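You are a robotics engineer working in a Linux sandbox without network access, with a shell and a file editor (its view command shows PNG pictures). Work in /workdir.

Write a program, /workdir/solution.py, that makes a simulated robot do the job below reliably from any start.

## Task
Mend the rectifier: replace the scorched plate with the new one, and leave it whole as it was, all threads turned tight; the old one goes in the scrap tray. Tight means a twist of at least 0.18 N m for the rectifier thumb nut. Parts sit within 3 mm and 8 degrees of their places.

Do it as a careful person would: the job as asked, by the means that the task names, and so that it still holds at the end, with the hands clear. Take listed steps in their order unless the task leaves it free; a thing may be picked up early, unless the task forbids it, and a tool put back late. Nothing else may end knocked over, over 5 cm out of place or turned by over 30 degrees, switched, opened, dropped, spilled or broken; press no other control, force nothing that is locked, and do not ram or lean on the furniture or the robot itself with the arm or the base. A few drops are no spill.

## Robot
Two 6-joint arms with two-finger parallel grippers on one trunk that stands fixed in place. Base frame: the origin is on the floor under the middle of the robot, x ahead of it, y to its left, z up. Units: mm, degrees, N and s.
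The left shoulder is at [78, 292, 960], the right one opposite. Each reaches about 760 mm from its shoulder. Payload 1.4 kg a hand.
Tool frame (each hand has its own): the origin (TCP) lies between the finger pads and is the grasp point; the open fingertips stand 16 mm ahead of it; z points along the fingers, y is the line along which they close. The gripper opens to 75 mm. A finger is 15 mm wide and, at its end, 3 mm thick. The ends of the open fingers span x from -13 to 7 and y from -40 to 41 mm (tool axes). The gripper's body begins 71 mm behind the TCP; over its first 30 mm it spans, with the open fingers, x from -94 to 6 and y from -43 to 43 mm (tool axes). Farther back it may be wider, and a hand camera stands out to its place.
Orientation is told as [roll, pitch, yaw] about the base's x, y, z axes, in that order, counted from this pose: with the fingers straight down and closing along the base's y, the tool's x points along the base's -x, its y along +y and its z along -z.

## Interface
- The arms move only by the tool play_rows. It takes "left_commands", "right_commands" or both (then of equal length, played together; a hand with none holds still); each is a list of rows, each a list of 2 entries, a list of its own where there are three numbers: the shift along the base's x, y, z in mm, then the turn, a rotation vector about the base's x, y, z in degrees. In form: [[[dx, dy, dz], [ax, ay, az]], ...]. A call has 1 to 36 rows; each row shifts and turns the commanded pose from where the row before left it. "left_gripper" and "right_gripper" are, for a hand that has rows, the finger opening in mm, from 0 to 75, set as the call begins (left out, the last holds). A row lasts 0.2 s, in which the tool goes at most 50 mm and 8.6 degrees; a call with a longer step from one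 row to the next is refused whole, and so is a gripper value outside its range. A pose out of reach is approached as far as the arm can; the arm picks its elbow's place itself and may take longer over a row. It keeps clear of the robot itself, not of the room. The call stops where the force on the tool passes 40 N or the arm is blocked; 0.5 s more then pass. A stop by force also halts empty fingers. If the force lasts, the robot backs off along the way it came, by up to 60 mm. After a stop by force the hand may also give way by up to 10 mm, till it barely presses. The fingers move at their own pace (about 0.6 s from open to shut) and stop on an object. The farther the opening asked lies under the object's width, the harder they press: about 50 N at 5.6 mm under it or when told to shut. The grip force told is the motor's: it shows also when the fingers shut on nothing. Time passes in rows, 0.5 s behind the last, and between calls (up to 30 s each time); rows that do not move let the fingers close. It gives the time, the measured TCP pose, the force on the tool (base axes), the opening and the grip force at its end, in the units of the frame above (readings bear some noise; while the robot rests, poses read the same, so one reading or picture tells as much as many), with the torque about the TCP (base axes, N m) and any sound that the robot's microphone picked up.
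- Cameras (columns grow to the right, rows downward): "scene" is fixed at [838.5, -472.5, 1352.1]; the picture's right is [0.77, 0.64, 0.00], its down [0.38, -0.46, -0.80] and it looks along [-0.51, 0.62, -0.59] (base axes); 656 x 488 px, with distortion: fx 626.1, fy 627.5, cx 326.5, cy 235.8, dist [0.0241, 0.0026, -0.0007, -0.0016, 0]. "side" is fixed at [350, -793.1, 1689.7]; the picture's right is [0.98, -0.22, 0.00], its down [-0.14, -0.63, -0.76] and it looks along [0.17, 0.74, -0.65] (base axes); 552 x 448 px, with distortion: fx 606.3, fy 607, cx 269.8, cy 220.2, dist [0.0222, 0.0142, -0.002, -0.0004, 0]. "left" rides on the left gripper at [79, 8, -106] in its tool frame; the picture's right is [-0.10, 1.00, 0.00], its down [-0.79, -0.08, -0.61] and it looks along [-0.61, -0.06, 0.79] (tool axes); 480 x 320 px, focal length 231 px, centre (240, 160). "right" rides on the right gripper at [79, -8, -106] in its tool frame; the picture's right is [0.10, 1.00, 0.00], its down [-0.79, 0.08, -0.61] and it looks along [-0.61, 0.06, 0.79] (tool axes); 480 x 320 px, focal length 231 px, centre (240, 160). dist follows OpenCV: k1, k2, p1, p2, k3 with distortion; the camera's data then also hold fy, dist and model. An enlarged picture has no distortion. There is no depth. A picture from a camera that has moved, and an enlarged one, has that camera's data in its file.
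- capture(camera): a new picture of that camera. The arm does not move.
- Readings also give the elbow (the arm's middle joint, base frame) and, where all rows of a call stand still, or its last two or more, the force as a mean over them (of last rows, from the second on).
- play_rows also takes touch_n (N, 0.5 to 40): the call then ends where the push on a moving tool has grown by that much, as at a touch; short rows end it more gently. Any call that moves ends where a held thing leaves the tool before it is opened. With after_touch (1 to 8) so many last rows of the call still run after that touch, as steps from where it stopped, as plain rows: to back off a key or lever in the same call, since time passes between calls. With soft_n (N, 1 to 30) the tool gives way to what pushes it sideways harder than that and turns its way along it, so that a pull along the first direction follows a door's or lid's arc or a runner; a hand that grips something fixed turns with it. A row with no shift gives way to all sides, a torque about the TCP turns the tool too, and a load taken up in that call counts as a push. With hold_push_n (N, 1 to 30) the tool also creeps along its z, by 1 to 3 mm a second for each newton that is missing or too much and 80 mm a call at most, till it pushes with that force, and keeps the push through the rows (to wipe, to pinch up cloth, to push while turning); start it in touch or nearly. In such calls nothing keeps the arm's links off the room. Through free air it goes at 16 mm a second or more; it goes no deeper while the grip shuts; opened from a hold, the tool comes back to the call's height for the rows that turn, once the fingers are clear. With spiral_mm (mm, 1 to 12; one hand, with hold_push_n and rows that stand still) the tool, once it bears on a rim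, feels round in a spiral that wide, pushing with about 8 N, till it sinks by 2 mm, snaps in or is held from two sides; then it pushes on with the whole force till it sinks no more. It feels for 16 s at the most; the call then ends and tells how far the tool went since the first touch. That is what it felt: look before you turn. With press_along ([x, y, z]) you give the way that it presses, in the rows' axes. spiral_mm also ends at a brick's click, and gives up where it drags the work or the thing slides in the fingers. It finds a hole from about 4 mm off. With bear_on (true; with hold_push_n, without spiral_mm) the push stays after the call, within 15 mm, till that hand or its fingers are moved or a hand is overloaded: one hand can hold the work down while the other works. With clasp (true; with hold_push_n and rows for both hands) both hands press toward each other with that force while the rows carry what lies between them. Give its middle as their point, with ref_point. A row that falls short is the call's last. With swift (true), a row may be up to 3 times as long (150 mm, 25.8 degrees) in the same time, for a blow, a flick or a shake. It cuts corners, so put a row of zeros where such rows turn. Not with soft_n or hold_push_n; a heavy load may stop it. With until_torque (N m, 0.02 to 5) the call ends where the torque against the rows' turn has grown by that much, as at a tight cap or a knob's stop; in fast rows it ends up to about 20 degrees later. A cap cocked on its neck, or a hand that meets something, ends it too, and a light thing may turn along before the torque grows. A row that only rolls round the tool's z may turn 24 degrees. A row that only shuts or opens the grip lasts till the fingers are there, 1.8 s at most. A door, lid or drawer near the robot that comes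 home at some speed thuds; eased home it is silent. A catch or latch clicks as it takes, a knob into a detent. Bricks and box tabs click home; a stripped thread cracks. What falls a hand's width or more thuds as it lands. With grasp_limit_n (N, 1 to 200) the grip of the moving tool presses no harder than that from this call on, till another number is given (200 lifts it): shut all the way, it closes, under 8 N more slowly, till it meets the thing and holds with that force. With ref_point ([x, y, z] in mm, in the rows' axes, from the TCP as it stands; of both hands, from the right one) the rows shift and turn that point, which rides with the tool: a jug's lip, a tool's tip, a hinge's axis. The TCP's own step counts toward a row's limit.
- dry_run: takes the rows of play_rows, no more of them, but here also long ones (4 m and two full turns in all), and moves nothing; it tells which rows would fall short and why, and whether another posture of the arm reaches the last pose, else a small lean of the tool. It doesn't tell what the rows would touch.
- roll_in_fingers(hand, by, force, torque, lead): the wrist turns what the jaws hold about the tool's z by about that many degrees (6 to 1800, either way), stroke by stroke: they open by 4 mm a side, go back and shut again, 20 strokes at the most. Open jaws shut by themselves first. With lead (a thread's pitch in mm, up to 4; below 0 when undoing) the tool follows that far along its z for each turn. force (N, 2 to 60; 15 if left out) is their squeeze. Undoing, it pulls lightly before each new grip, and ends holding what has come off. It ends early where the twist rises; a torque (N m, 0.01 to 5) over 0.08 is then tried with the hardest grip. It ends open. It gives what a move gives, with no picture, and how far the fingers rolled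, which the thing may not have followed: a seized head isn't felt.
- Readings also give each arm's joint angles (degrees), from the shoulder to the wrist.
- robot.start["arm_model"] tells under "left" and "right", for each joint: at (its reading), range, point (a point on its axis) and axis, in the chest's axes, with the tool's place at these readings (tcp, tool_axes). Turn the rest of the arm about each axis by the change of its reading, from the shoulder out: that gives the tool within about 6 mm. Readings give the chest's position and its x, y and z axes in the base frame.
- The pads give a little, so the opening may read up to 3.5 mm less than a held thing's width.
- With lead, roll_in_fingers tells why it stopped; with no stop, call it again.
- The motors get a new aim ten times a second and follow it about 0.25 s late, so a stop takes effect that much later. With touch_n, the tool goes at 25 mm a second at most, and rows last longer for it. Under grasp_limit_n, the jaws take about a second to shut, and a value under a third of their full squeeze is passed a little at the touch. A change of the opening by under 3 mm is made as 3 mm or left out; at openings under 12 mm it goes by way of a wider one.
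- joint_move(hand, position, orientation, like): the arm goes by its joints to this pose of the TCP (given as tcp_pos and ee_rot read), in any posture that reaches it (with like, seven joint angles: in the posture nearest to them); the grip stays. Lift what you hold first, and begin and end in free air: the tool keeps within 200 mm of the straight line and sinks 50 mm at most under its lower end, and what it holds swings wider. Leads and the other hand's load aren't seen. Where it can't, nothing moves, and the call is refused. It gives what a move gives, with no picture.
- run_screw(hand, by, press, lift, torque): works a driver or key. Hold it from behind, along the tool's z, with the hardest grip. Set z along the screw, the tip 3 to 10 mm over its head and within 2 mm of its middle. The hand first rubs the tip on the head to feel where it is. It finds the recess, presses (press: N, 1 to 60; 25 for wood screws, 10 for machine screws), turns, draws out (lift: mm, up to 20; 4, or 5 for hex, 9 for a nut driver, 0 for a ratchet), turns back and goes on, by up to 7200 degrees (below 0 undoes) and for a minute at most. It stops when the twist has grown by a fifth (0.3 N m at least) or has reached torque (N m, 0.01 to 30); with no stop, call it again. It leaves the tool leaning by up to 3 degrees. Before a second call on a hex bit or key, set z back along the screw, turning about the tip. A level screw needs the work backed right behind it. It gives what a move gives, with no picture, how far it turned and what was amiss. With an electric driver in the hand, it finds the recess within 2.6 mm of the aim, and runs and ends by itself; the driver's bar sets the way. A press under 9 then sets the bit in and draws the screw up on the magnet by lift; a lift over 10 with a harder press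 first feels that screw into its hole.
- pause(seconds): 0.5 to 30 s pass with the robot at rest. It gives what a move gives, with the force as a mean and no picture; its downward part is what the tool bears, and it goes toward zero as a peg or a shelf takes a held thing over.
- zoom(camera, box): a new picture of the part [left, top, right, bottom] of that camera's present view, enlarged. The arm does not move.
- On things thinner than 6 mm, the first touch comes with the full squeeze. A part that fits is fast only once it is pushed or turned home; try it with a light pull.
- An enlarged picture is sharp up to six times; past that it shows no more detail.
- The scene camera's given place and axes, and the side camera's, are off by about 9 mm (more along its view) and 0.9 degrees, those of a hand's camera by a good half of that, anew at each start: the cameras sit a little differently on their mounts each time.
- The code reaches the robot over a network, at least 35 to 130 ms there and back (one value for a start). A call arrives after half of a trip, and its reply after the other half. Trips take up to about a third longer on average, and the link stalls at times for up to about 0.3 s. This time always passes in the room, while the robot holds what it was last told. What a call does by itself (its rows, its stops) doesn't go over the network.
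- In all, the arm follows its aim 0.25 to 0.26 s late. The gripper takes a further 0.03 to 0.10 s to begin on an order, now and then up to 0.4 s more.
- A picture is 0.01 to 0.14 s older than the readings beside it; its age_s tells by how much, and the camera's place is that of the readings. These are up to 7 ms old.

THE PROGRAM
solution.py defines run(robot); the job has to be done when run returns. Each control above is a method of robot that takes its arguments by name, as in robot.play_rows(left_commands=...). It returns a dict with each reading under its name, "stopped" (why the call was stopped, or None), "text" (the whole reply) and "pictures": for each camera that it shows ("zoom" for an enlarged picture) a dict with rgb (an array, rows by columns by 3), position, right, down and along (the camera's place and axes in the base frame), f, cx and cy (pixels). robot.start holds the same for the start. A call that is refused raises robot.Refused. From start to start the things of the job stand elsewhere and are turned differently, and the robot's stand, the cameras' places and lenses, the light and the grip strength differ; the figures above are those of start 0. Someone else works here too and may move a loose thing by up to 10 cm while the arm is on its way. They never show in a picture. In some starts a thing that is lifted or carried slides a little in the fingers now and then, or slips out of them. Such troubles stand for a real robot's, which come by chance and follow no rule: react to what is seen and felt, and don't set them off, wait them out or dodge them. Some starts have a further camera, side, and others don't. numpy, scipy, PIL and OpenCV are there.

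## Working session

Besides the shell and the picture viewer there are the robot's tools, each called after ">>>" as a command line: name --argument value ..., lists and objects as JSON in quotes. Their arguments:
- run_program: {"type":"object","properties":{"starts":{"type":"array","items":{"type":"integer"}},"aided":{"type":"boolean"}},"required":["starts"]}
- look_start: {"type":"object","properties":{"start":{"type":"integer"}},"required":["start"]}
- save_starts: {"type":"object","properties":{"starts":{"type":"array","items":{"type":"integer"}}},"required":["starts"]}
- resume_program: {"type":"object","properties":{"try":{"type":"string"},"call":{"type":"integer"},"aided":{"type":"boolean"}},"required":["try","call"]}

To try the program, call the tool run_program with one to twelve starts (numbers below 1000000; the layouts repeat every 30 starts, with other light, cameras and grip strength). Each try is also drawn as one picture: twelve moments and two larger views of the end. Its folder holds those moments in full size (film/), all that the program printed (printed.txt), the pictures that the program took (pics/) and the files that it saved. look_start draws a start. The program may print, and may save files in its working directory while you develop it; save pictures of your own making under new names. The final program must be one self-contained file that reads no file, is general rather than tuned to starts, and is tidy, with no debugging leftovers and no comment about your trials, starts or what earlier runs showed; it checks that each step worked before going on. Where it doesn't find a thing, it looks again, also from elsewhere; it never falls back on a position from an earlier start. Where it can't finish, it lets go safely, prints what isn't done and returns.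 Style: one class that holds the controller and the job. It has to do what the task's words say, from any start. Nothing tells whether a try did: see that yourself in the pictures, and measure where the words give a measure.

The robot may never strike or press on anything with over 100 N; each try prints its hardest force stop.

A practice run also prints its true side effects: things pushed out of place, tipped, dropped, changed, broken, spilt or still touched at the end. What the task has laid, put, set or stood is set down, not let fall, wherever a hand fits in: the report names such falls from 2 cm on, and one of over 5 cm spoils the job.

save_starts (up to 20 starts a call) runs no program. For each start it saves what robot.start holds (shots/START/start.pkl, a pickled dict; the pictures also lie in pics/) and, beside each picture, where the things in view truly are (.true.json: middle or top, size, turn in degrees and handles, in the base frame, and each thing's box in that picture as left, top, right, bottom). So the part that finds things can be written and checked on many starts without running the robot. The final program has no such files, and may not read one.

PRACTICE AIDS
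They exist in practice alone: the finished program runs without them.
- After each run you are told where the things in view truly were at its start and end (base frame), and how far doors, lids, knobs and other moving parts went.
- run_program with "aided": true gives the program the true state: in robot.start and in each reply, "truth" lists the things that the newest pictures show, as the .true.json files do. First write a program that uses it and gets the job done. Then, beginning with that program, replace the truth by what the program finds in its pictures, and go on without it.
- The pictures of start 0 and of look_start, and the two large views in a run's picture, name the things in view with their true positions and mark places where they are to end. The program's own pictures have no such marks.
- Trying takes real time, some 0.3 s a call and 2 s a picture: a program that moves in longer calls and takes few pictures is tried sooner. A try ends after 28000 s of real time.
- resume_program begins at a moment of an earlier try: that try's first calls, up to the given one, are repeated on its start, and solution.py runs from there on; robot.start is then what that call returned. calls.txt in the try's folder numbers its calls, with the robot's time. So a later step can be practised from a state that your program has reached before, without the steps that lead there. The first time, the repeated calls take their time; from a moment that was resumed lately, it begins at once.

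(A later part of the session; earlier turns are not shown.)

View /workdir/pics/m_a.png

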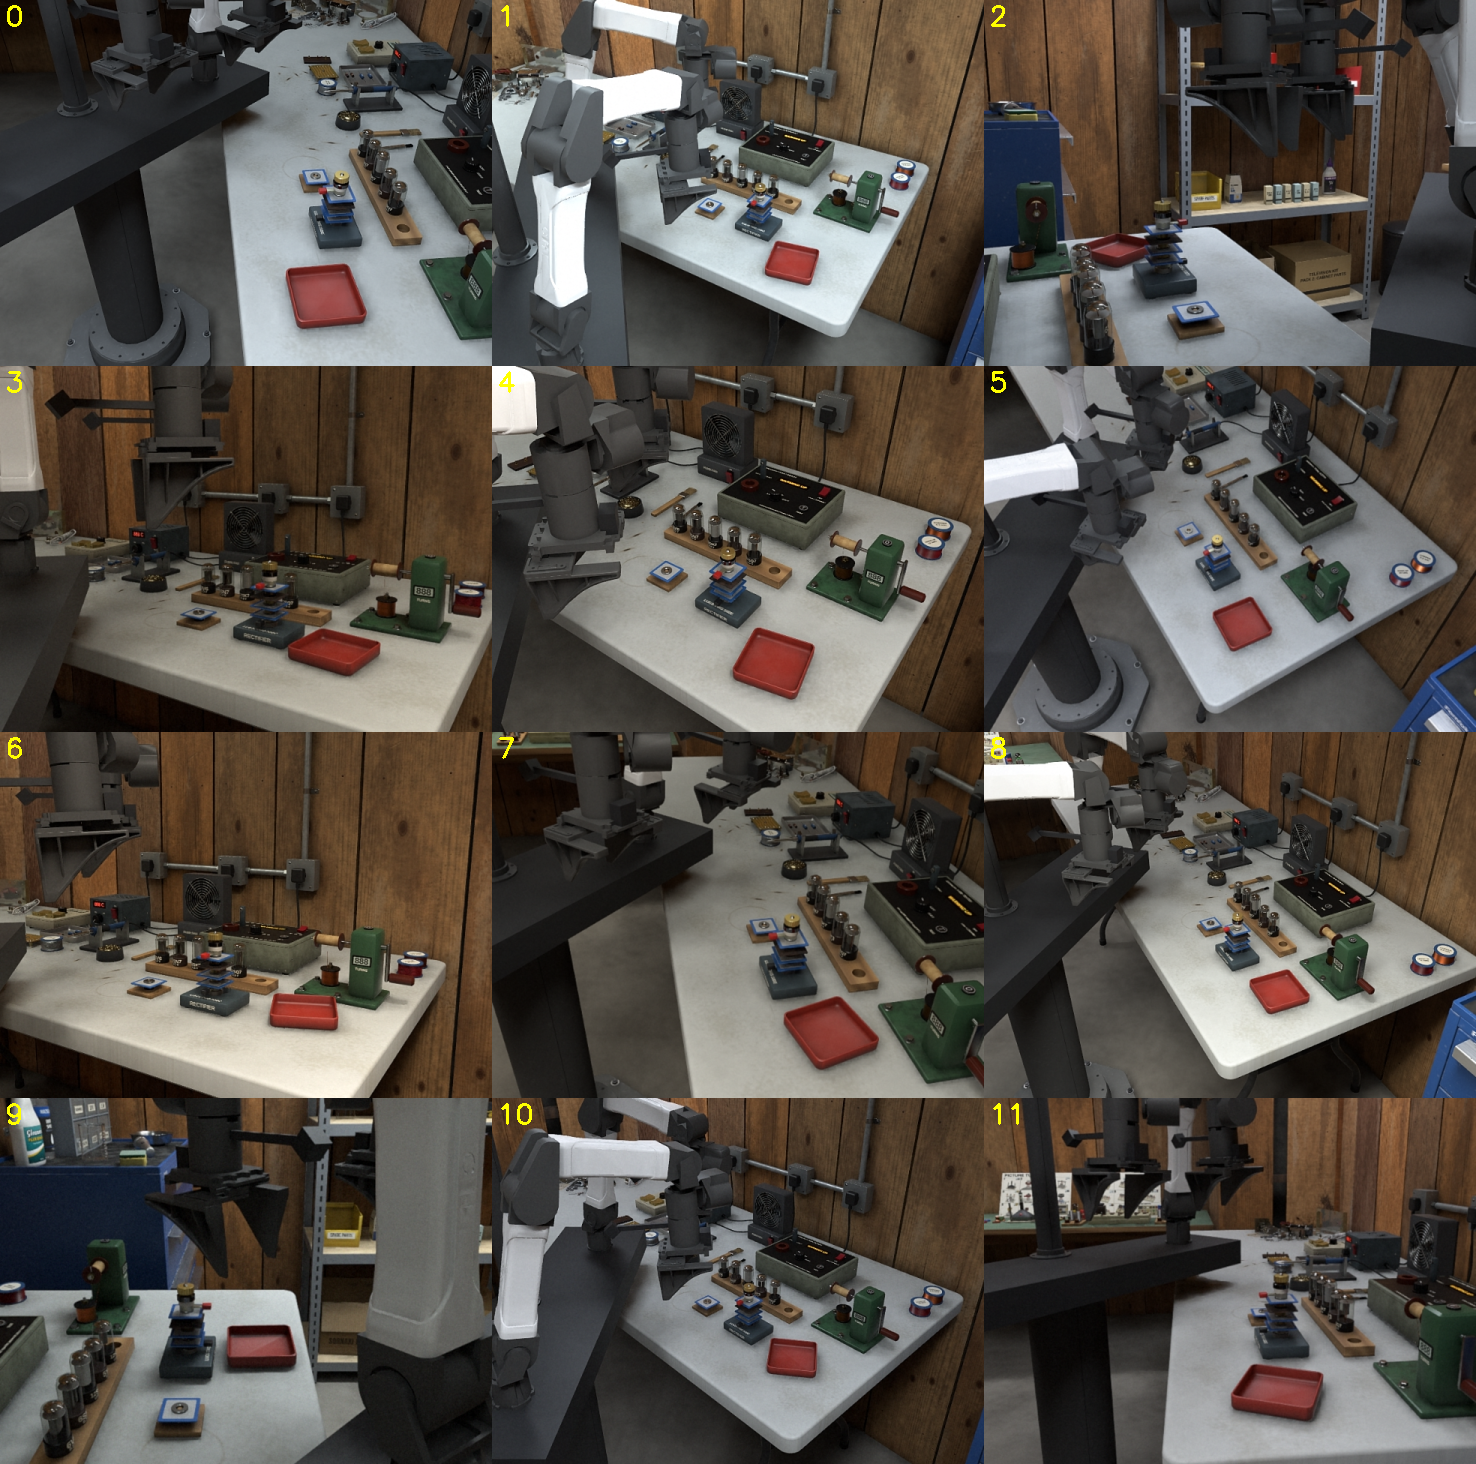

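```bash
cd /workdir; cat > solution.py <<'E'
import numpy as np, cv2
def proj(p,X):
    d=np.array(X,float)-p['position']
    z=d@p['along']
    return np.array([p['cx']+p['f']*(d@p['right'])/z, p['cy']+p['f']*(d@p['down'])/z]), z
def run(robot):
    s=robot.start
    T={t['name']:t for t in (s['truth'] if isinstance(s['truth'],list) else s['truth']['things'])}
    print(s['truth'])
    for cam in ('scene','side'):
        p=s['pictures'][cam]
        for nm,half in (('scorched plate',90),('new plate',60)):
            c,z=proj(p,T[nm]['centre'])
            h=max(half*p['f']/z,20)
            r=robot.zoom(camera=cam,box=[int(c[0]-h),int(c[1]-h),int(c[0]+h),int(c[1]+h)])
            print(r['text'])
            print({k:(v if k!='rgb' else v.shape) for k,v in r['pictures']['zoom'].items()})
E
```

```text
(no output)
```

>>> run_program --starts '[3,9]' --aided true

```text
start 3: the program ran to its end; ended at 0 s after 4 calls; force stops 0; side effects: none; picture: runs/003_start3/film.png
truly, at the start (base frame, mm): black lug middle [468.0, 199.0, 776.0], turned -45.0 degrees; rectifier plate middle [477.0, 209.0, 784.0], turned -45.0 degrees; plate spacer middle [477.0, 209.0, 792.0], turned -45.0 degrees; rectifier plate middle [477.0, 209.0, 800.0], turned -45.0 degrees; plate spacer middle [477.0, 209.0, 808.0], turned -45.0 degrees; new plate middle [368.0, 311.0, 760.0], turned -45.0 degrees; plate spacer middle [477.0, 209.0, 824.0], turned -45.0 degrees; rectifier plate middle [477.0, 209.0, 832.0], turned -45.0 degrees; red lug middle [468.0, 199.0, 840.0], turned -45.0 degrees; stack insulator middle [477.0, 209.0, 848.0], turned -45.0 degrees; pressure ring middle [477.0, 209.0, 856.0], turned -45.0 degrees; rectifier thumb nut middle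 [477.0, 209.0, 867.0], turned -45.0 degrees; scorched plate middle [477.0, 209.0, 816.0], turned -45.0 degrees; scrap top [555.0, 105.0, 744.0], turned -51.0 degrees; plate rest middle [368.0, 311.0, 751.0], turned -45.0 degrees; vacuum tube middle [442.0, 421.0, 787.0], turned -45.0 degrees
truly, at the end (base frame, mm): black lug middle [468.0, 199.0, 776.0], turned -45.0 degrees; rectifier plate middle [477.0, 209.0, 784.0], turned -45.0 degrees; plate spacer middle [477.0, 209.0, 792.0], turned -45.0 degrees; rectifier plate middle [477.0, 209.0, 800.0], turned -45.0 degrees; plate spacer middle [477.0, 209.0, 808.0], turned -45.0 degrees; new plate middle [368.0, 311.0, 760.0], turned -45.0 degrees; plate spacer middle [477.0, 209.0, 824.0], turned -45.0 degrees; rectifier plate middle [477.0, 209.0, 832.0], turned -45.0 degrees; red lug middle [468.0, 199.0, 840.0], turned -45.0 degrees; stack insulator middle [477.0, 209.0, 848.0], turned -45.0 degrees; pressure ring middle [477.0, 209.0, 856.0], turned -45.0 degrees; rectifier thumb nut middle [477.0, 209.0, 867.0], turned -45.0 degrees; scorched plate middle [477.0, 209.0, 816.0], turned -45.0 degrees; scrap top [555.0, 105.0, 744.0], turned -51.0 degrees; plate rest middle [368.0, 311.0, 751.0], turned -45.0 degrees; vacuum tube middle [442.0, 421.0, 787.0], turned -45.0 degrees
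16.0, 8.0], 'yaw': -45.0, 'tilt': 0, 'foot_top_z': [820.0, 828.0]}, {'name': 'rectifier plate', 'centre': [477.0, 209.0, 832.0], 'size': [50.0, 50.0, 8.0], 'yaw': -45.0, 'tilt': 0, 'foot_top_z': [828.0, 836.0]}, {'name': 'red lug', 'centre': [468.0, 199.0, 840.0], 'size': [22.0, 49.0, 8.0], 'yaw': -45.0, 'tilt': 0, 'foot_top_z': [836.0, 844.0]}, {'name': 'stack insulator', 'centre': [477.0, 209.0, 848.0], 'size': [24.0, 24.0, 8.0], 'yaw': -45.0, 'tilt': 0, 'foot_top_z': [844.0, 852.0]}, {'name': 'pressure ring', 'centre': [477.0, 209.0, 856.0], 'size': [28.0, 28.0, 8.0], 'yaw': -45.0, 'tilt': 0, 'foot_top_z': [852.0, 860.0]}, {'name': 'rectifier thumb nut', 'centre': [477.0, 209.0, 867.0], 'size': [26.0, 26.0, 14.0], 'yaw': -45.0, 'tilt': 0, 'foot_top_z': [860.0, 874.0]}, {'name': 'scorched plate', 'centre': [477.0, 209.0, 816.0], 'size': [50.0, 50.0, 8.0], 'yaw': -45.0, 'tilt': 0, 'foot_top_z': [812.0, 820.0]}, {'name': 'scrap', 'top': [555.0, 105.0, 744.0], 'size': [104.0, 104.0], 'yaw': -51.0}, {'name': 'plate rest', 'centre': [368.0, 311.0, 751.0], 'size': [60.0, 60.0, 22.0], 'yaw': -45.0, 'tilt': 0, 'foot_top_z': [740.0, 762.0]}, {'name': 'vacuum tube', 'centre': [442.0, 421.0, 787.0], 'size': [31.0, 31.0, 82.0], 'yaw': -45.0, 'tilt': 0, 'foot_top_z': [746.0, 828.0]}]
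3.53 times; it has an f, cx and cy of its own
{'position': array([ 259.5, -602.9, 1053.7]), 'right': array([ 0.9753, -0.2208,  0.    ]), 'down': array([-0.0356, -0.1571, -0.9869]), 'along': array([ 0.218 ,  0.9626, -0.1611]), 'f': 2350.6, 'cx': 241.4, 'cy': -22.0, 'age_s': 0.071, 'rgb': (489, 656, 3)}
5.83 times; it has an f, cx and cy of its own
{'position': array([ 259.5, -602.9, 1053.7]), 'right': array([ 0.9753, -0.2208,  0.    ]), 'down': array([-0.0356, -0.1571, -0.9869]), 'along': array([ 0.218 ,  0.9626, -0.1611]), 'f': 3886.6, 'cx': 721.1, 'cy': -332.6, 'age_s': 0.084, 'rgb': (489, 656, 3)}
4.78 times; it has an f, cx and cy of its own
{'position': array([1102. , -523.9, 1466.6]), 'right': array([0.6738, 0.7389, 0.    ]), 'down': array([ 0.3849, -0.351 , -0.8536]), 'along': array([-0.6308,  0.5752, -0.5209]), 'f': 2900.1, 'cx': -23.8, 'cy': 82.2, 'age_s': 0.06, 'rgb': (449, 552, 3)}
8.18 times; it has an f, cx and cy of its own
{'position': array([1102. , -523.9, 1466.6]), 'right': array([0.6738, 0.7389, 0.    ]), 'down': array([ 0.3849, -0.351 , -0.8536]), 'along': array([-0.6308,  0.5752, -0.5209]), 'f': 4960.5, 'cx': -183.8, 'cy': 123.9, 'age_s': 0.063, 'rgb': (449, 552, 3)}

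start 9: the program ran to its end; ended at 0 s after 4 calls; force stops 0; side effects: none; picture: runs/003_start9/film.png
truly, at the start (base frame, mm): black lug middle [503.0, 164.0, 776.0], turned -45.0 degrees; rectifier plate middle [513.0, 173.0, 784.0], turned -45.0 degrees; rectifier plate middle [513.0, 173.0, 800.0], turned -45.0 degrees; new plate middle [403.0, 276.0, 760.0], turned -45.0 degrees; plate spacer middle [513.0, 173.0, 824.0], turned -45.0 degrees; rectifier plate middle [513.0, 173.0, 832.0], turned -45.0 degrees; red lug middle [503.0, 164.0, 840.0], turned -45.0 degrees; stack insulator middle [513.0, 173.0, 848.0], turned -45.0 degrees; pressure ring middle [513.0, 173.0, 856.0], turned -45.0 degrees; rectifier thumb nut middle [513.0, 173.0, 867.0], turned -45.0 degrees; scorched plate middle [513.0, 173.0, 816.0], turned -45.0 degrees; scrap top [458.0, 66.0, 744.0], turned -43.0 degrees; plate rest middle [403.0, 276.0, 751.0], turned -45.0 degrees; vacuum tube middle [477.0, 386.0, 787.0], turned -45.0 degrees; vacuum tube middle [442.0, 421.0, 785.0], turned -45.0 degrees; vacuum tube middle [513.0, 350.0, 789.0], turned -45.0 degrees
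truly, at the end (base frame, mm): black lug middle [503.0, 164.0, 776.0], turned -45.0 degrees; rectifier plate middle [513.0, 173.0, 784.0], turned -45.0 degrees; rectifier plate middle [513.0, 173.0, 800.0], turned -45.0 degrees; new plate middle [403.0, 276.0, 760.0], turned -45.0 degrees; plate spacer middle [513.0, 173.0, 824.0], turned -45.0 degrees; rectifier plate middle [513.0, 173.0, 832.0], turned -45.0 degrees; red lug middle [503.0, 164.0, 840.0], turned -45.0 degrees; stack insulator middle [513.0, 173.0, 848.0], turned -45.0 degrees; pressure ring middle [513.0, 173.0, 856.0], turned -45.0 degrees; rectifier thumb nut middle [513.0, 173.0, 867.0], turned -45.0 degrees; scorched plate middle [513.0, 173.0, 816.0], turned -45.0 degrees; scrap top [458.0, 66.0, 744.0], turned -43.0 degrees; plate rest middle [403.0, 276.0, 751.0], turned -45.0 degrees; vacuum tube middle [477.0, 386.0, 787.0], turned -45.0 degrees; vacuum tube middle [442.0, 421.0, 785.0], turned -45.0 degrees; vacuum tube middle [513.0, 350.0, 789.0], turned -45.0 degrees
.0, 8.0], 'yaw': -45.0, 'tilt': 0, 'foot_top_z': [836.0, 844.0]}, {'name': 'stack insulator', 'centre': [513.0, 173.0, 848.0], 'size': [24.0, 24.0, 8.0], 'yaw': -45.0, 'tilt': 0, 'foot_top_z': [844.0, 852.0]}, {'name': 'pressure ring', 'centre': [513.0, 173.0, 856.0], 'size': [28.0, 28.0, 8.0], 'yaw': -45.0, 'tilt': 0, 'foot_top_z': [852.0, 860.0]}, {'name': 'rectifier thumb nut', 'centre': [513.0, 173.0, 867.0], 'size': [26.0, 26.0, 14.0], 'yaw': -45.0, 'tilt': 0, 'foot_top_z': [860.0, 874.0]}, {'name': 'scorched plate', 'centre': [513.0, 173.0, 816.0], 'size': [50.0, 50.0, 8.0], 'yaw': -45.0, 'tilt': 0, 'foot_top_z': [812.0, 820.0]}, {'name': 'scrap', 'top': [458.0, 66.0, 744.0], 'size': [104.0, 104.0], 'yaw': -43.0}, {'name':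 'plate rest', 'centre': [403.0, 276.0, 751.0], 'size': [60.0, 60.0, 22.0], 'yaw': -45.0, 'tilt': 0, 'foot_top_z': [740.0, 762.0]}, {'name': 'vacuum tube', 'centre': [477.0, 386.0, 787.0], 'size': [31.0, 31.0, 82.0], 'yaw': -45.0, 'tilt': 0, 'foot_top_z': [746.0, 828.0]}, {'name': 'vacuum tube', 'centre': [442.0, 421.0, 785.0], 'size': [31.0, 31.0, 78.0], 'yaw': -45.0, 'tilt': 0, 'foot_top_z': [746.0, 824.0]}, {'name': 'vacuum tube', 'centre': [513.0, 350.0, 789.0], 'size': [31.0, 31.0, 86.0], 'yaw': -45.0, 'tilt': 0, 'foot_top_z': [746.0, 832.0]}]
3.16 times; it has an f, cx and cy of its own
{'position': array([ -56.9,  598.8, 1159. ]), 'right': array([-0.7226, -0.6913,  0.    ]), 'down': array([-0.2435,  0.2546, -0.9359]), 'along': array([ 0.647 , -0.6763, -0.3523]), 'f': 2107.1, 'cx': 647.9, 'cy': 46.6, 'age_s': 0.035, 'rgb': (489, 656, 3)}
4.03 times; it has an f, cx and cy of its own
{'position': array([ -56.9,  598.8, 1159. ]), 'right': array([-0.7226, -0.6913,  0.    ]), 'down': array([-0.2435,  0.2546, -0.9359]), 'along': array([ 0.647 , -0.6763, -0.3523]), 'f': 2683.2, 'cx': 775.1, 'cy': -481.9, 'age_s': 0.045, 'rgb': (489, 656, 3)}
3.14 times; it has an f, cx and cy of its own
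{'position': array([ 578.4, -550.3, 1085. ]), 'right': array([0.9846, 0.1749, 0.    ]), 'down': array([ 0.0388, -0.2185, -0.9751]), 'along': array([-0.1706,  0.96  , -0.2219]), 'f': 1906.8, 'cx': 122.8, 'cy': -27.7, 'age_s': 0.053, 'rgb': (449, 552, 3)}
5.55 times; it has an f, cx and cy of its own
{'position': array([ 578.4, -550.3, 1085. ]), 'right': array([0.9846, 0.1749, 0.    ]), 'down': array([ 0.0388, -0.2185, -0.9751]), 'along': array([-0.1706,  0.96  , -0.2219]), 'f': 3363.9, 'cx': 382.8, 'cy': -259.3, 'age_s': 0.043, 'rgb': (449, 552, 3)}
```

```bash
cd /workdir; ls -R runs; cat runs/003_start3/calls.txt; python3 -c "
import cv2,numpy as np,glob
for r in (3,9):
    fs=sorted(glob.glob(f'runs/003_start{r}/pics/*zoom*.png'))
    ims=[cv2.resize(cv2.imread(f),(800,600),interpolation=cv2.INTER_CUBIC) for f in fs]
    cv2.imwrite(f'pics/z{r}.png',np.vstack([np.hstack(ims[:2]),np.hstack(ims[2:])]))
"
```

```text
runs:
003_start3
003_start9

runs/003_start3:
calls.txt
film
film.png
pics
printed.txt
solution.py

runs/003_start3/film:
00_0s.png
01_0s.png
02_0s.png
03_0s.png
04_0s.png
05_0s.png
06_0s.png
07_0s.png
08_0s.png
09_0s.png
10_0s.png
11_0s.png

runs/003_start3/pics:
000_left.json
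000_left.png
000_right.json
000_right.png
000_scene.json
000_scene.png
000_side.json
000_side.png
001_zoom.json
001_zoom.png
002_zoom.json
002_zoom.png
003_zoom.json
003_zoom.png
004_zoom.json
004_zoom.png

runs/003_start9:
calls.txt
film
film.png
pics
printed.txt
solution.py

runs/003_start9/film:
00_0s.png
01_0s.png
02_0s.png
03_0s.png
04_0s.png
05_0s.png
06_0s.png
07_0s.png
08_0s.png
09_0s.png
10_0s.png
11_0s.png

runs/003_start9/pics:
000_left.json
000_left.png
000_right.json
000_right.png
000_scene.json
000_scene.png
000_side.json
000_side.png
001_zoom.json
001_zoom.png
002_zoom.json
002_zoom.png
003_zoom.json
003_zoom.png
004_zoom.json
004_zoom.png
1 0.1 s zoom
2 0.1 s zoom
3 0.2 s zoom
4 0.3 s zoom
```

View /workdir/pics/z3.png

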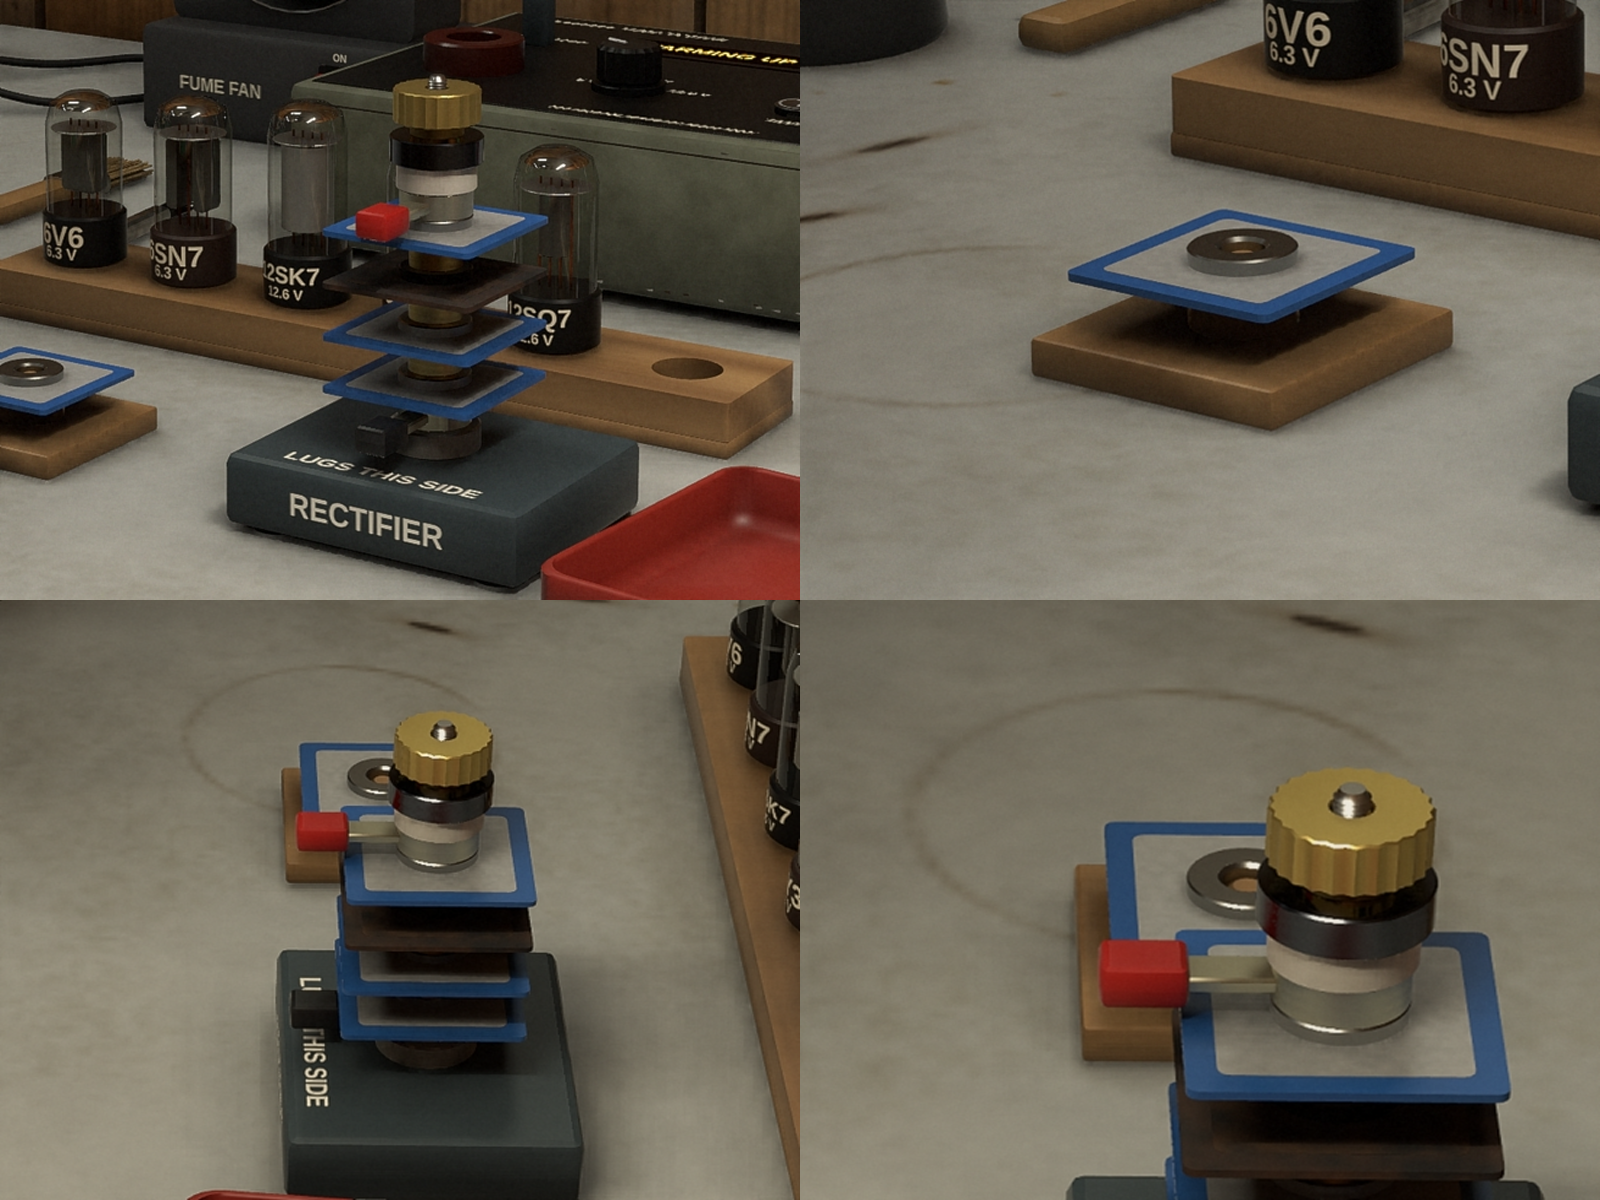

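View /workdir/pics/z9.png

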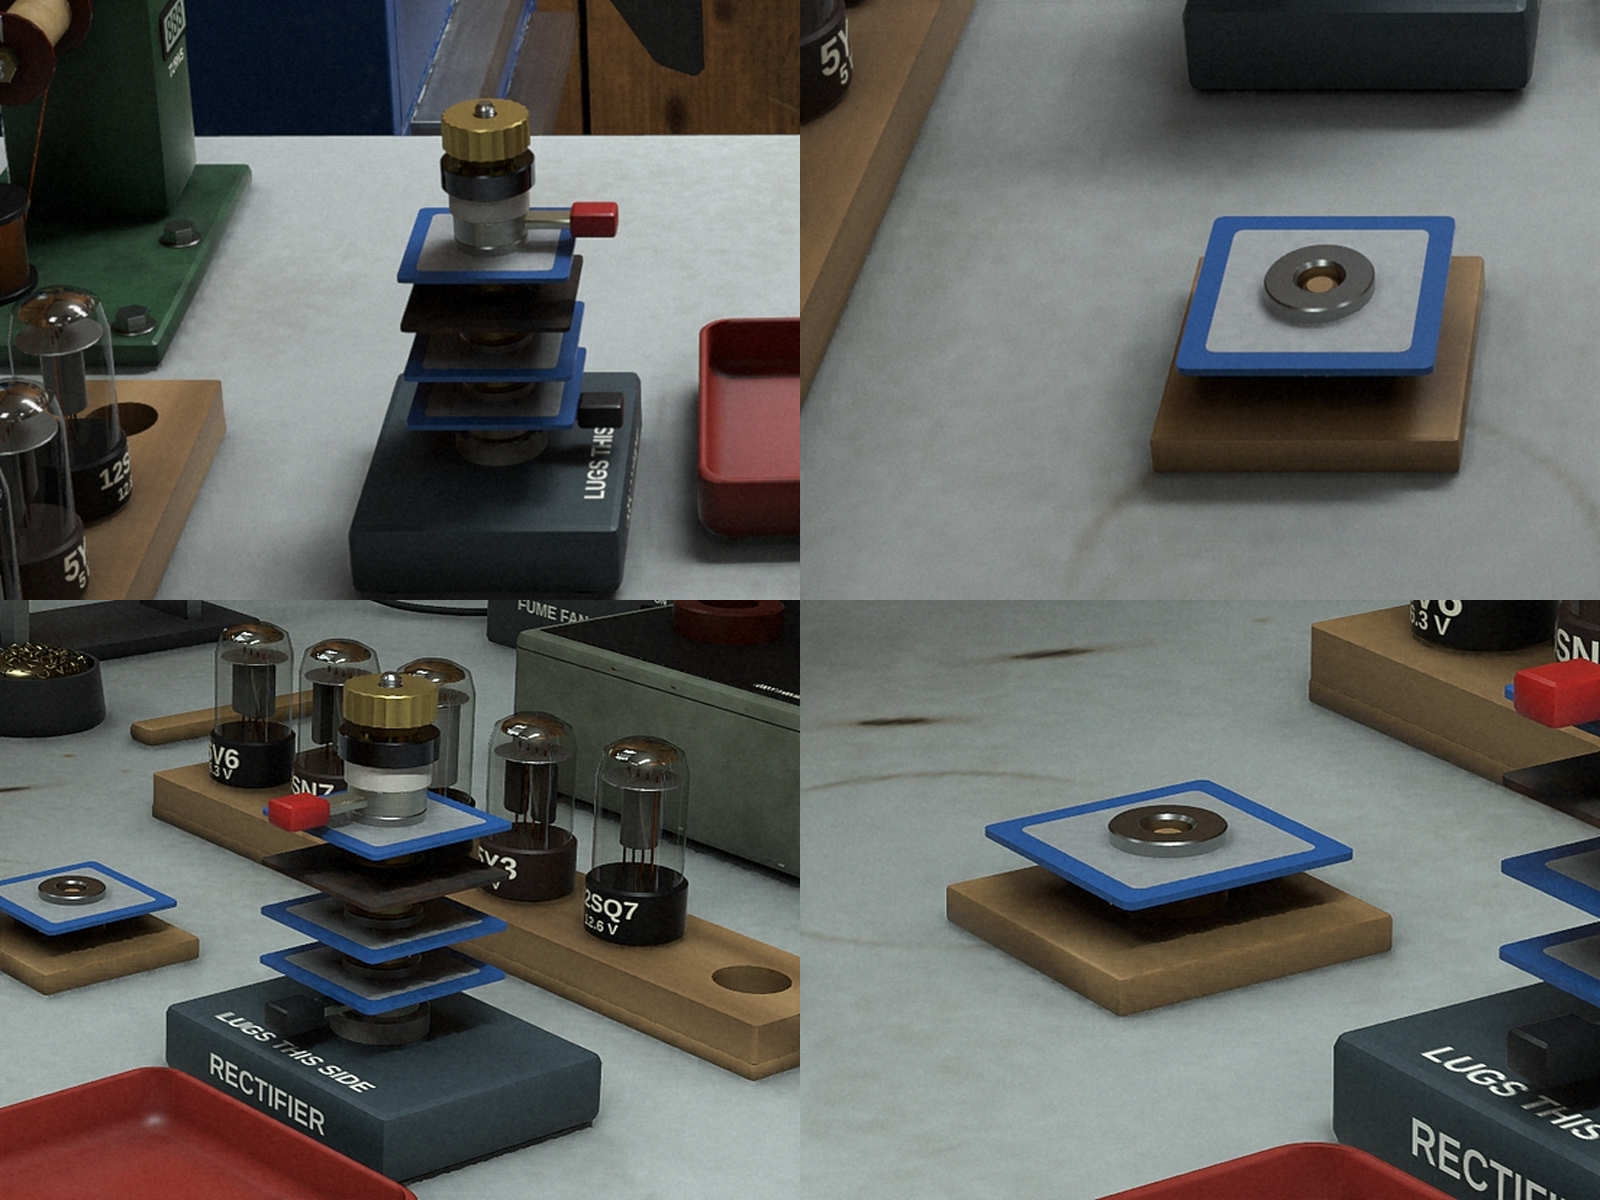

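```bash
mkdir -p /workdir/dev; cd /workdir; cat > dev/kin.py <<'E'
import numpy as np, pickle
from scipy.spatial.transform import Rotation as Rot
from scipy.optimize import least_squares
R0=np.array([[-1,0,0],[0,1,0],[0,0,-1.]])
def rpy(r): return Rot.from_euler('xyz',r,degrees=True).as_matrix()@R0
class Arm:
    def __init__(s,start,hand):
        m=start['arm_model'][hand]
        s.at=np.array(m['at']); s.rng=np.array(m['range']); s.pt=np.array(m['point']); s.ax=np.array(m['axis'])
        s.tcp=np.array(m['tcp']); s.R=np.array(m['tool_axes']).T
        s.c=np.array(start['chest position']); s.C=np.array(start['chest axes']).T
        s.idx=[0,1,3,4,5,6]
    def fk(s,q):
        p=s.tcp.copy(); R=s.R.copy()
        for j in reversed(s.idx):
            Q=Rot.from_rotvec(s.ax[j]/np.linalg.norm(s.ax[j])*np.radians(q[j]-s.at[j])).as_matrix()
            p=s.pt[j]+Q@(p-s.pt[j]); R=Q@R
        return s.c+s.C@p, s.C@R
    def ik(s,p,R,q0=None):
        q=np.array(s.at if q0 is None else q0,float)
        def f(x):
            q[s.idx]=x; a,B=s.fk(q)
            return np.r_[a-p,200*Rot.from_matrix(B@R.T).as_rotvec()]
        lo=s.rng[s.idx,0].copy(); lo[2]=14; hi=s.rng[s.idx,1]
        r=least_squares(f,np.clip(q[s.idx],lo+.1,hi-.1),bounds=(lo,hi))
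        q[s.idx]=r.x
        return q.copy(),np.linalg.norm(r.fun)
if __name__=='__main__':
    st=pickle.load(open('shots/0/start.pkl','rb'))
    A=Arm(st,'left')
    print(A.fk(A.at), rpy(st['left_ee_rot']))
    for xy in [(548,138),(513,32),(513,103),(548,209),(477,67),(477,138),(407,67)]:
        for z in (875,):
            out=[]
            for yaw in range(-150,121,15):
                q,e=A.ik(np.array([*xy,z]),rpy([0,0,yaw]))
                out.append(f'{yaw}:{q[3]:.0f}' if e<0.5 else f'{yaw}:x{e:.0f}')
            print(xy,z,' '.join(out))
E
python3 dev/kin.py
```

```text
(array([ 282.52816,  179.813  , 1019.6    ]), array([[-0.99990468,  0.01130004,  0.0029968 ],
       [ 0.01130004,  0.99990468,  0.0080012 ],
       [-0.0029    ,  0.0081    , -1.        ]])) [[-0.99993908  0.01044093  0.00358171]
 [ 0.01047172  0.99990741  0.00868951]
 [-0.00349065  0.00872648 -0.99995583]]
(548, 138) 875 -150:x29 -135:42 -120:30 -105:x5 -90:x11 -75:x17 -60:x22 -45:x26 -30:x29 -15:x29 0:x28 15:x25 30:x20 45:x15 60:x8 75:x2 90:36 105:x3 120:x50
(513, 32) 875 -150:31 -135:x4 -120:x11 -105:x17 -90:x24 -75:x29 -60:x33 -45:x36 -30:x37 -15:x36 0:x33 15:x29 30:x23 45:x17 60:x10 75:x4 90:32 105:x42 120:x89
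(513, 103) 875 -150:x12 -135:54 -120:46 -105:36 -90:x2 -75:x7 -60:x12 -45:x15 -30:x16 -15:x16 0:x15 15:x11 30:x7 45:x1 60:37 75:47 90:55 105:x19 120:x65
(548, 209) 875 -150:x52 -135:x6 -120:51 -105:43 -90:31 -75:x4 -60:x9 -45:x14 -30:x17 -15:x18 0:x18 15:x16 30:x12 45:x7 60:x2 75:37 90:47 105:54 120:x25
(477, 67) 875 -150:66 -135:61 -120:54 -105:47 -90:38 -75:26 -60:x4 -45:x6 -30:x7 -15:x6 0:x4 15:25 30:37 45:46 60:53 75:60 90:65 105:x35 120:x81
(477, 138) 875 -150:x17 -135:77 -120:72 -105:67 -90:62 -75:57 -60:52 -45:48 -30:46 -15:46 0:48 15:51 30:56 45:61 60:66 75:71 90:76 105:x10 120:x55
(407, 67) 875 -150:88 -135:84 -120:80 -105:76 -90:72 -75:68 -60:65 -45:64 -30:64 -15:65 0:67 15:70 30:74 45:78 60:82 75:86 90:x2 105:x46 120:x90
```

```bash
cd /workdir; cat > solution.py <<'E'
import numpy as np, cv2, pickle
from scipy.spatial.transform import Rotation as Rot
R0=np.array([[-1,0,0],[0,1,0],[0,0,-1.]])
def rpy(r): return Rot.from_euler('xyz',r,degrees=True).as_matrix()@R0
def proj(p,X):
    d=np.array(X,float)-p['position']
    z=d@p['along']
    return np.array([p['cx']+p['f']*(d@p['right'])/z, p['cy']+p['f']*(d@p['down'])/z]), z
def short(r):
    return f"t={r['clock']} p={r['left_tcp_pos']} r={r['left_ee_rot']} F={r['left_contact_force']} T={r['left_wrist_torque']} g={r['left_finger_gap']} {r['left_gripper_force']} stop={r['stopped']} q={r['left_joint angles']}"
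def run(robot):
    s=robot.start
    T={t['name']:t for t in s['truth']}
    c=np.array(T['rectifier thumb nut']['centre'])
    cur=[s]
    def go(p,R,**k):
        r=cur[0]
        p0=np.array(r['left_tcp_pos']); Rr=rpy(r['left_ee_rot'])
        d=p-p0; w=np.degrees(Rot.from_matrix(R@Rr.T).as_rotvec())
        n=int(max(1,np.ceil(np.linalg.norm(d)/25),np.ceil(np.linalg.norm(w)/6)))
        r=robot.play_rows(left_commands=[[list(d/n),list(w/n)]]*n,**k)
        cur[0]=r
        print('go',np.round(p,1),short(r),list(r.get('pictures',{})))
        return r
    def step(d,w=(0,0,0),**k):
        r=robot.play_rows(left_commands=[[list(d),list(w)]],**k)
        cur[0]=r
        print('step',d,w,short(r))
    R=rpy([0,-20,-45])
    r=go(c+[0,0,60],R)
    print(r['text']); print(r.keys())
    for i in range(3): step([0,0,0])
    r=go(c+[0,0,60],R)
    r=go(c+[0,0,60],R)
    robot.capture(camera='left')
    robot.zoom(camera='left',box=[120,80,360,240])
    for cam in ('scene','side'):
        p=s['pictures'][cam]
        u,z=proj(p,c+[0,0,50]); h=110*p['f']/z
        robot.zoom(camera=cam,box=[int(u[0]-h),int(u[1]-h),int(u[0]+h),int(u[1]+h)])
    for ax in range(3):
        for sg in (1,-1):
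            for i in range(6):
                d=[0,0,0]; d[ax]=sg*1.0
                step(d)
    step([0,0,0],left_gripper=26)
    step([0,0,0])
    robot.capture(camera='left')
    robot.zoom(camera='left',box=[160,107,320,213])
    step([0,0,0],left_gripper=0)
    step([0,0,0])
    robot.zoom(camera='left',box=[160,107,320,213])
    for cam in ('scene','side'):
        p=s['pictures'][cam]
        u,z=proj(p,c+[0,0,60]); h=60*p['f']/z
        robot.zoom(camera=cam,box=[int(u[0]-h),int(u[1]-h),int(u[0]+h),int(u[1]+h)])
E
```

```text
(no output)
```

>>> run_program --starts '[3]' --aided true

```text
start 3: the program ran to its end; ended at 38 s after 55 calls; force stops 0; side effects: none; picture: runs/004_start3/film.png
truly, at the start (base frame, mm): black lug middle [468.0, 199.0, 776.0], turned -45.0 degrees; rectifier plate middle [477.0, 209.0, 784.0], turned -45.0 degrees; plate spacer middle [477.0, 209.0, 792.0], turned -45.0 degrees; rectifier plate middle [477.0, 209.0, 800.0], turned -45.0 degrees; plate spacer middle [477.0, 209.0, 808.0], turned -45.0 degrees; new plate middle [368.0, 311.0, 760.0], turned -45.0 degrees; plate spacer middle [477.0, 209.0, 824.0], turned -45.0 degrees; rectifier plate middle [477.0, 209.0, 832.0], turned -45.0 degrees; red lug middle [468.0, 199.0, 840.0], turned -45.0 degrees; stack insulator middle [477.0, 209.0, 848.0], turned -45.0 degrees; pressure ring middle [477.0, 209.0, 856.0], turned -45.0 degrees; rectifier thumb nut middle [477.0, 209.0, 867.0], turned -45.0 degrees; scorched plate middle [477.0, 209.0, 816.0], turned -45.0 degrees; scrap top [555.0, 105.0, 744.0], turned -51.0 degrees; plate rest middle [368.0, 311.0, 751.0], turned -45.0 degrees; vacuum tube middle [442.0, 421.0, 787.0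], turned -45.0 degrees
truly, at the end (base frame, mm): black lug middle [468.0, 199.0, 776.0], turned -45.0 degrees; rectifier plate middle [477.0, 209.0, 784.0], turned -45.0 degrees; plate spacer middle [477.0, 209.0, 792.0], turned -45.0 degrees; rectifier plate middle [477.0, 209.0, 800.0], turned -45.0 degrees; plate spacer middle [477.0, 209.0, 808.0], turned -45.0 degrees; new plate middle [368.0, 311.0, 760.0], turned -45.0 degrees; plate spacer middle [477.0, 209.0, 824.0], turned -45.0 degrees; rectifier plate middle [477.0, 209.0, 832.0], turned -45.0 degrees; red lug middle [468.0, 199.0, 840.0], turned -45.0 degrees; stack insulator middle [477.0, 209.0, 848.0], turned -45.0 degrees; pressure ring middle [477.0, 209.0, 856.0], turned -45.0 degrees; rectifier thumb nut middle [477.0, 209.0, 867.0], turned -45.0 degrees; scorched plate middle [477.0, 209.0, 816.0], turned -45.0 degrees; scrap top [555.0, 105.0, 744.0], turned -51.0 degrees; rectifier block middle [477.0, 209.0, 809.0], turned -45.0 degrees; vacuum tube middle [548.0, 315.0, 787.0], turned -45.0 degrees
01] g=75.0 0.1 stop=None q=[11.0, 28.2, 0.0, 81.5, 53.0, 78.5, -33.2]
step [0, 0, 1.0] (0, 0, 0) t=28.1 p=[482.6, 207.8, 925.0] r=[0.2, -20.7, -46.0] F=[0.9, 1.0, 0.2] T=[0.01, -0.01, 0.06] g=75.0 0.1 stop=None q=[11.0, 28.2, 0.0, 81.5, 53.0, 78.5, -33.2]
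step [0, 0, 1.0] (0, 0, 0) t=28.9 p=[482.6, 207.9, 925.1] r=[0.2, -20.7, -46.0] F=[-0.9, 0.3, -0.9] T=[0.01, 0.0, 0.02] g=75.0 0.1 stop=None q=[11.0, 28.1, 0.0, 81.5, 53.0, 78.5, -33.2]
step [0, 0, 1.0] (0, 0, 0) t=29.6 p=[482.5, 207.4, 925.2] r=[0.2, -20.7, -46.1] F=[-0.3, -0.4, -1.2] T=[0.01, -0.05, 0.04] g=75.0 0.0 stop=None q=[11.1, 28.1, 0.0, 81.5, 53.0, 78.5, -33.2]
step [0, 0, -1.0] (0, 0, 0) t=30.4 p=[482.6, 207.6, 925.2] r=[0.2, -20.7, -46.0] F=[0.4, 0.4, 0.2] T=[-0.01, -0.01, 0.01] g=75.0 0.0 stop=None q=[11.0, 28.1, 0.0, 81.5, 53.0, 78.5, -33.2]
step [0, 0, -1.0] (0, 0, 0) t=31.2 p=[482.6, 207.7, 925.2] r=[0.2, -20.7, -46.0] F=[-0.2, -0.8, -0.1] T=[0.01, -0.01, 0.04] g=75.0 0.0 stop=None q=[11.0, 28.1, 0.0, 81.5, 53.0, 78.5, -33.2]
step [0, 0, -1.0] (0, 0, 0) t=32.0 p=[482.7, 207.8, 925.2] r=[0.2, -20.8, -46.0] F=[0.5, -0.1, -0.1] T=[0.03, -0.02, 0.02] g=75.0 0.0 stop=None q=[11.0, 28.1, 0.0, 81.5, 53.0, 78.5, -33.2]
step [0, 0, -1.0] (0, 0, 0) t=32.7 p=[482.7, 207.8, 925.2] r=[0.2, -20.8, -46.0] F=[0.9, -0.4, -0.8] T=[0.04, -0.06, 0.04] g=75.0 0.1 stop=None q=[11.0, 28.1, 0.0, 81.5, 53.0, 78.5, -33.2]
step [0, 0, -1.0] (0, 0, 0) t=33.5 p=[482.7, 207.8, 925.1] r=[0.2, -20.8, -46.0] F=[1.7, -0.3, -0.1] T=[0.05, 0.0, 0.01] g=75.0 0.1 stop=None q=[11.0, 28.1, 0.0, 81.5, 53.0, 78.5, -33.2]
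step [0, 0, -1.0] (0, 0, 0) t=34.3 p=[482.6, 207.8, 925.1] r=[0.2, -20.8, -46.0] F=[1.5, -0.6, 0.3] T=[0.04, 0.05, 0.01] g=75.0 0.2 stop=None q=[11.0, 28.1, 0.0, 81.5, 53.0, 78.5, -33.2]
step [0, 0, 0] (0, 0, 0) t=35.4 p=[482.6, 207.9, 925.0] r=[0.2, -20.7, -46.0] F=[-0.8, -0.4, 0.2] T=[0.04, -0.03, 0.03] g=25.8 0.1 stop=None q=[11.0, 28.2, 0.0, 81.5, 53.0, 78.5, -33.2]
step [0, 0, 0] (0, 0, 0) t=36.2 p=[482.6, 207.9, 925.0] r=[0.2, -20.7, -46.0] F=[0.3, 0.2, 0.3] T=[0.01, 0.02, -0.01] g=25.8 0.0 stop=None q=[11.0, 28.2, 0.0, 81.5, 53.0, 78.5, -33.2]
step [0, 0, 0] (0, 0, 0) t=37.3 p=[482.6, 207.8, 924.9] r=[0.2, -20.7, -46.0] F=[-1.1, 1.3, 0.3] T=[0.04, -0.03, 0.06] g=0.0 39.9 stop=None q=[11.0, 28.2, 0.0, 81.5, 53.0, 78.4, -33.2]
step [0, 0, 0] (0, 0, 0) t=38.1 p=[482.6, 207.8, 924.9] r=[0.2, -20.7, -46.0] F=[0.2, -0.5, 1.0] T=[0.05, -0.02, 0.0] g=0.0 40.0 stop=None q=[11.0, 28.2, 0.0, 81.5, 53.0, 78.4, -33.2]
```

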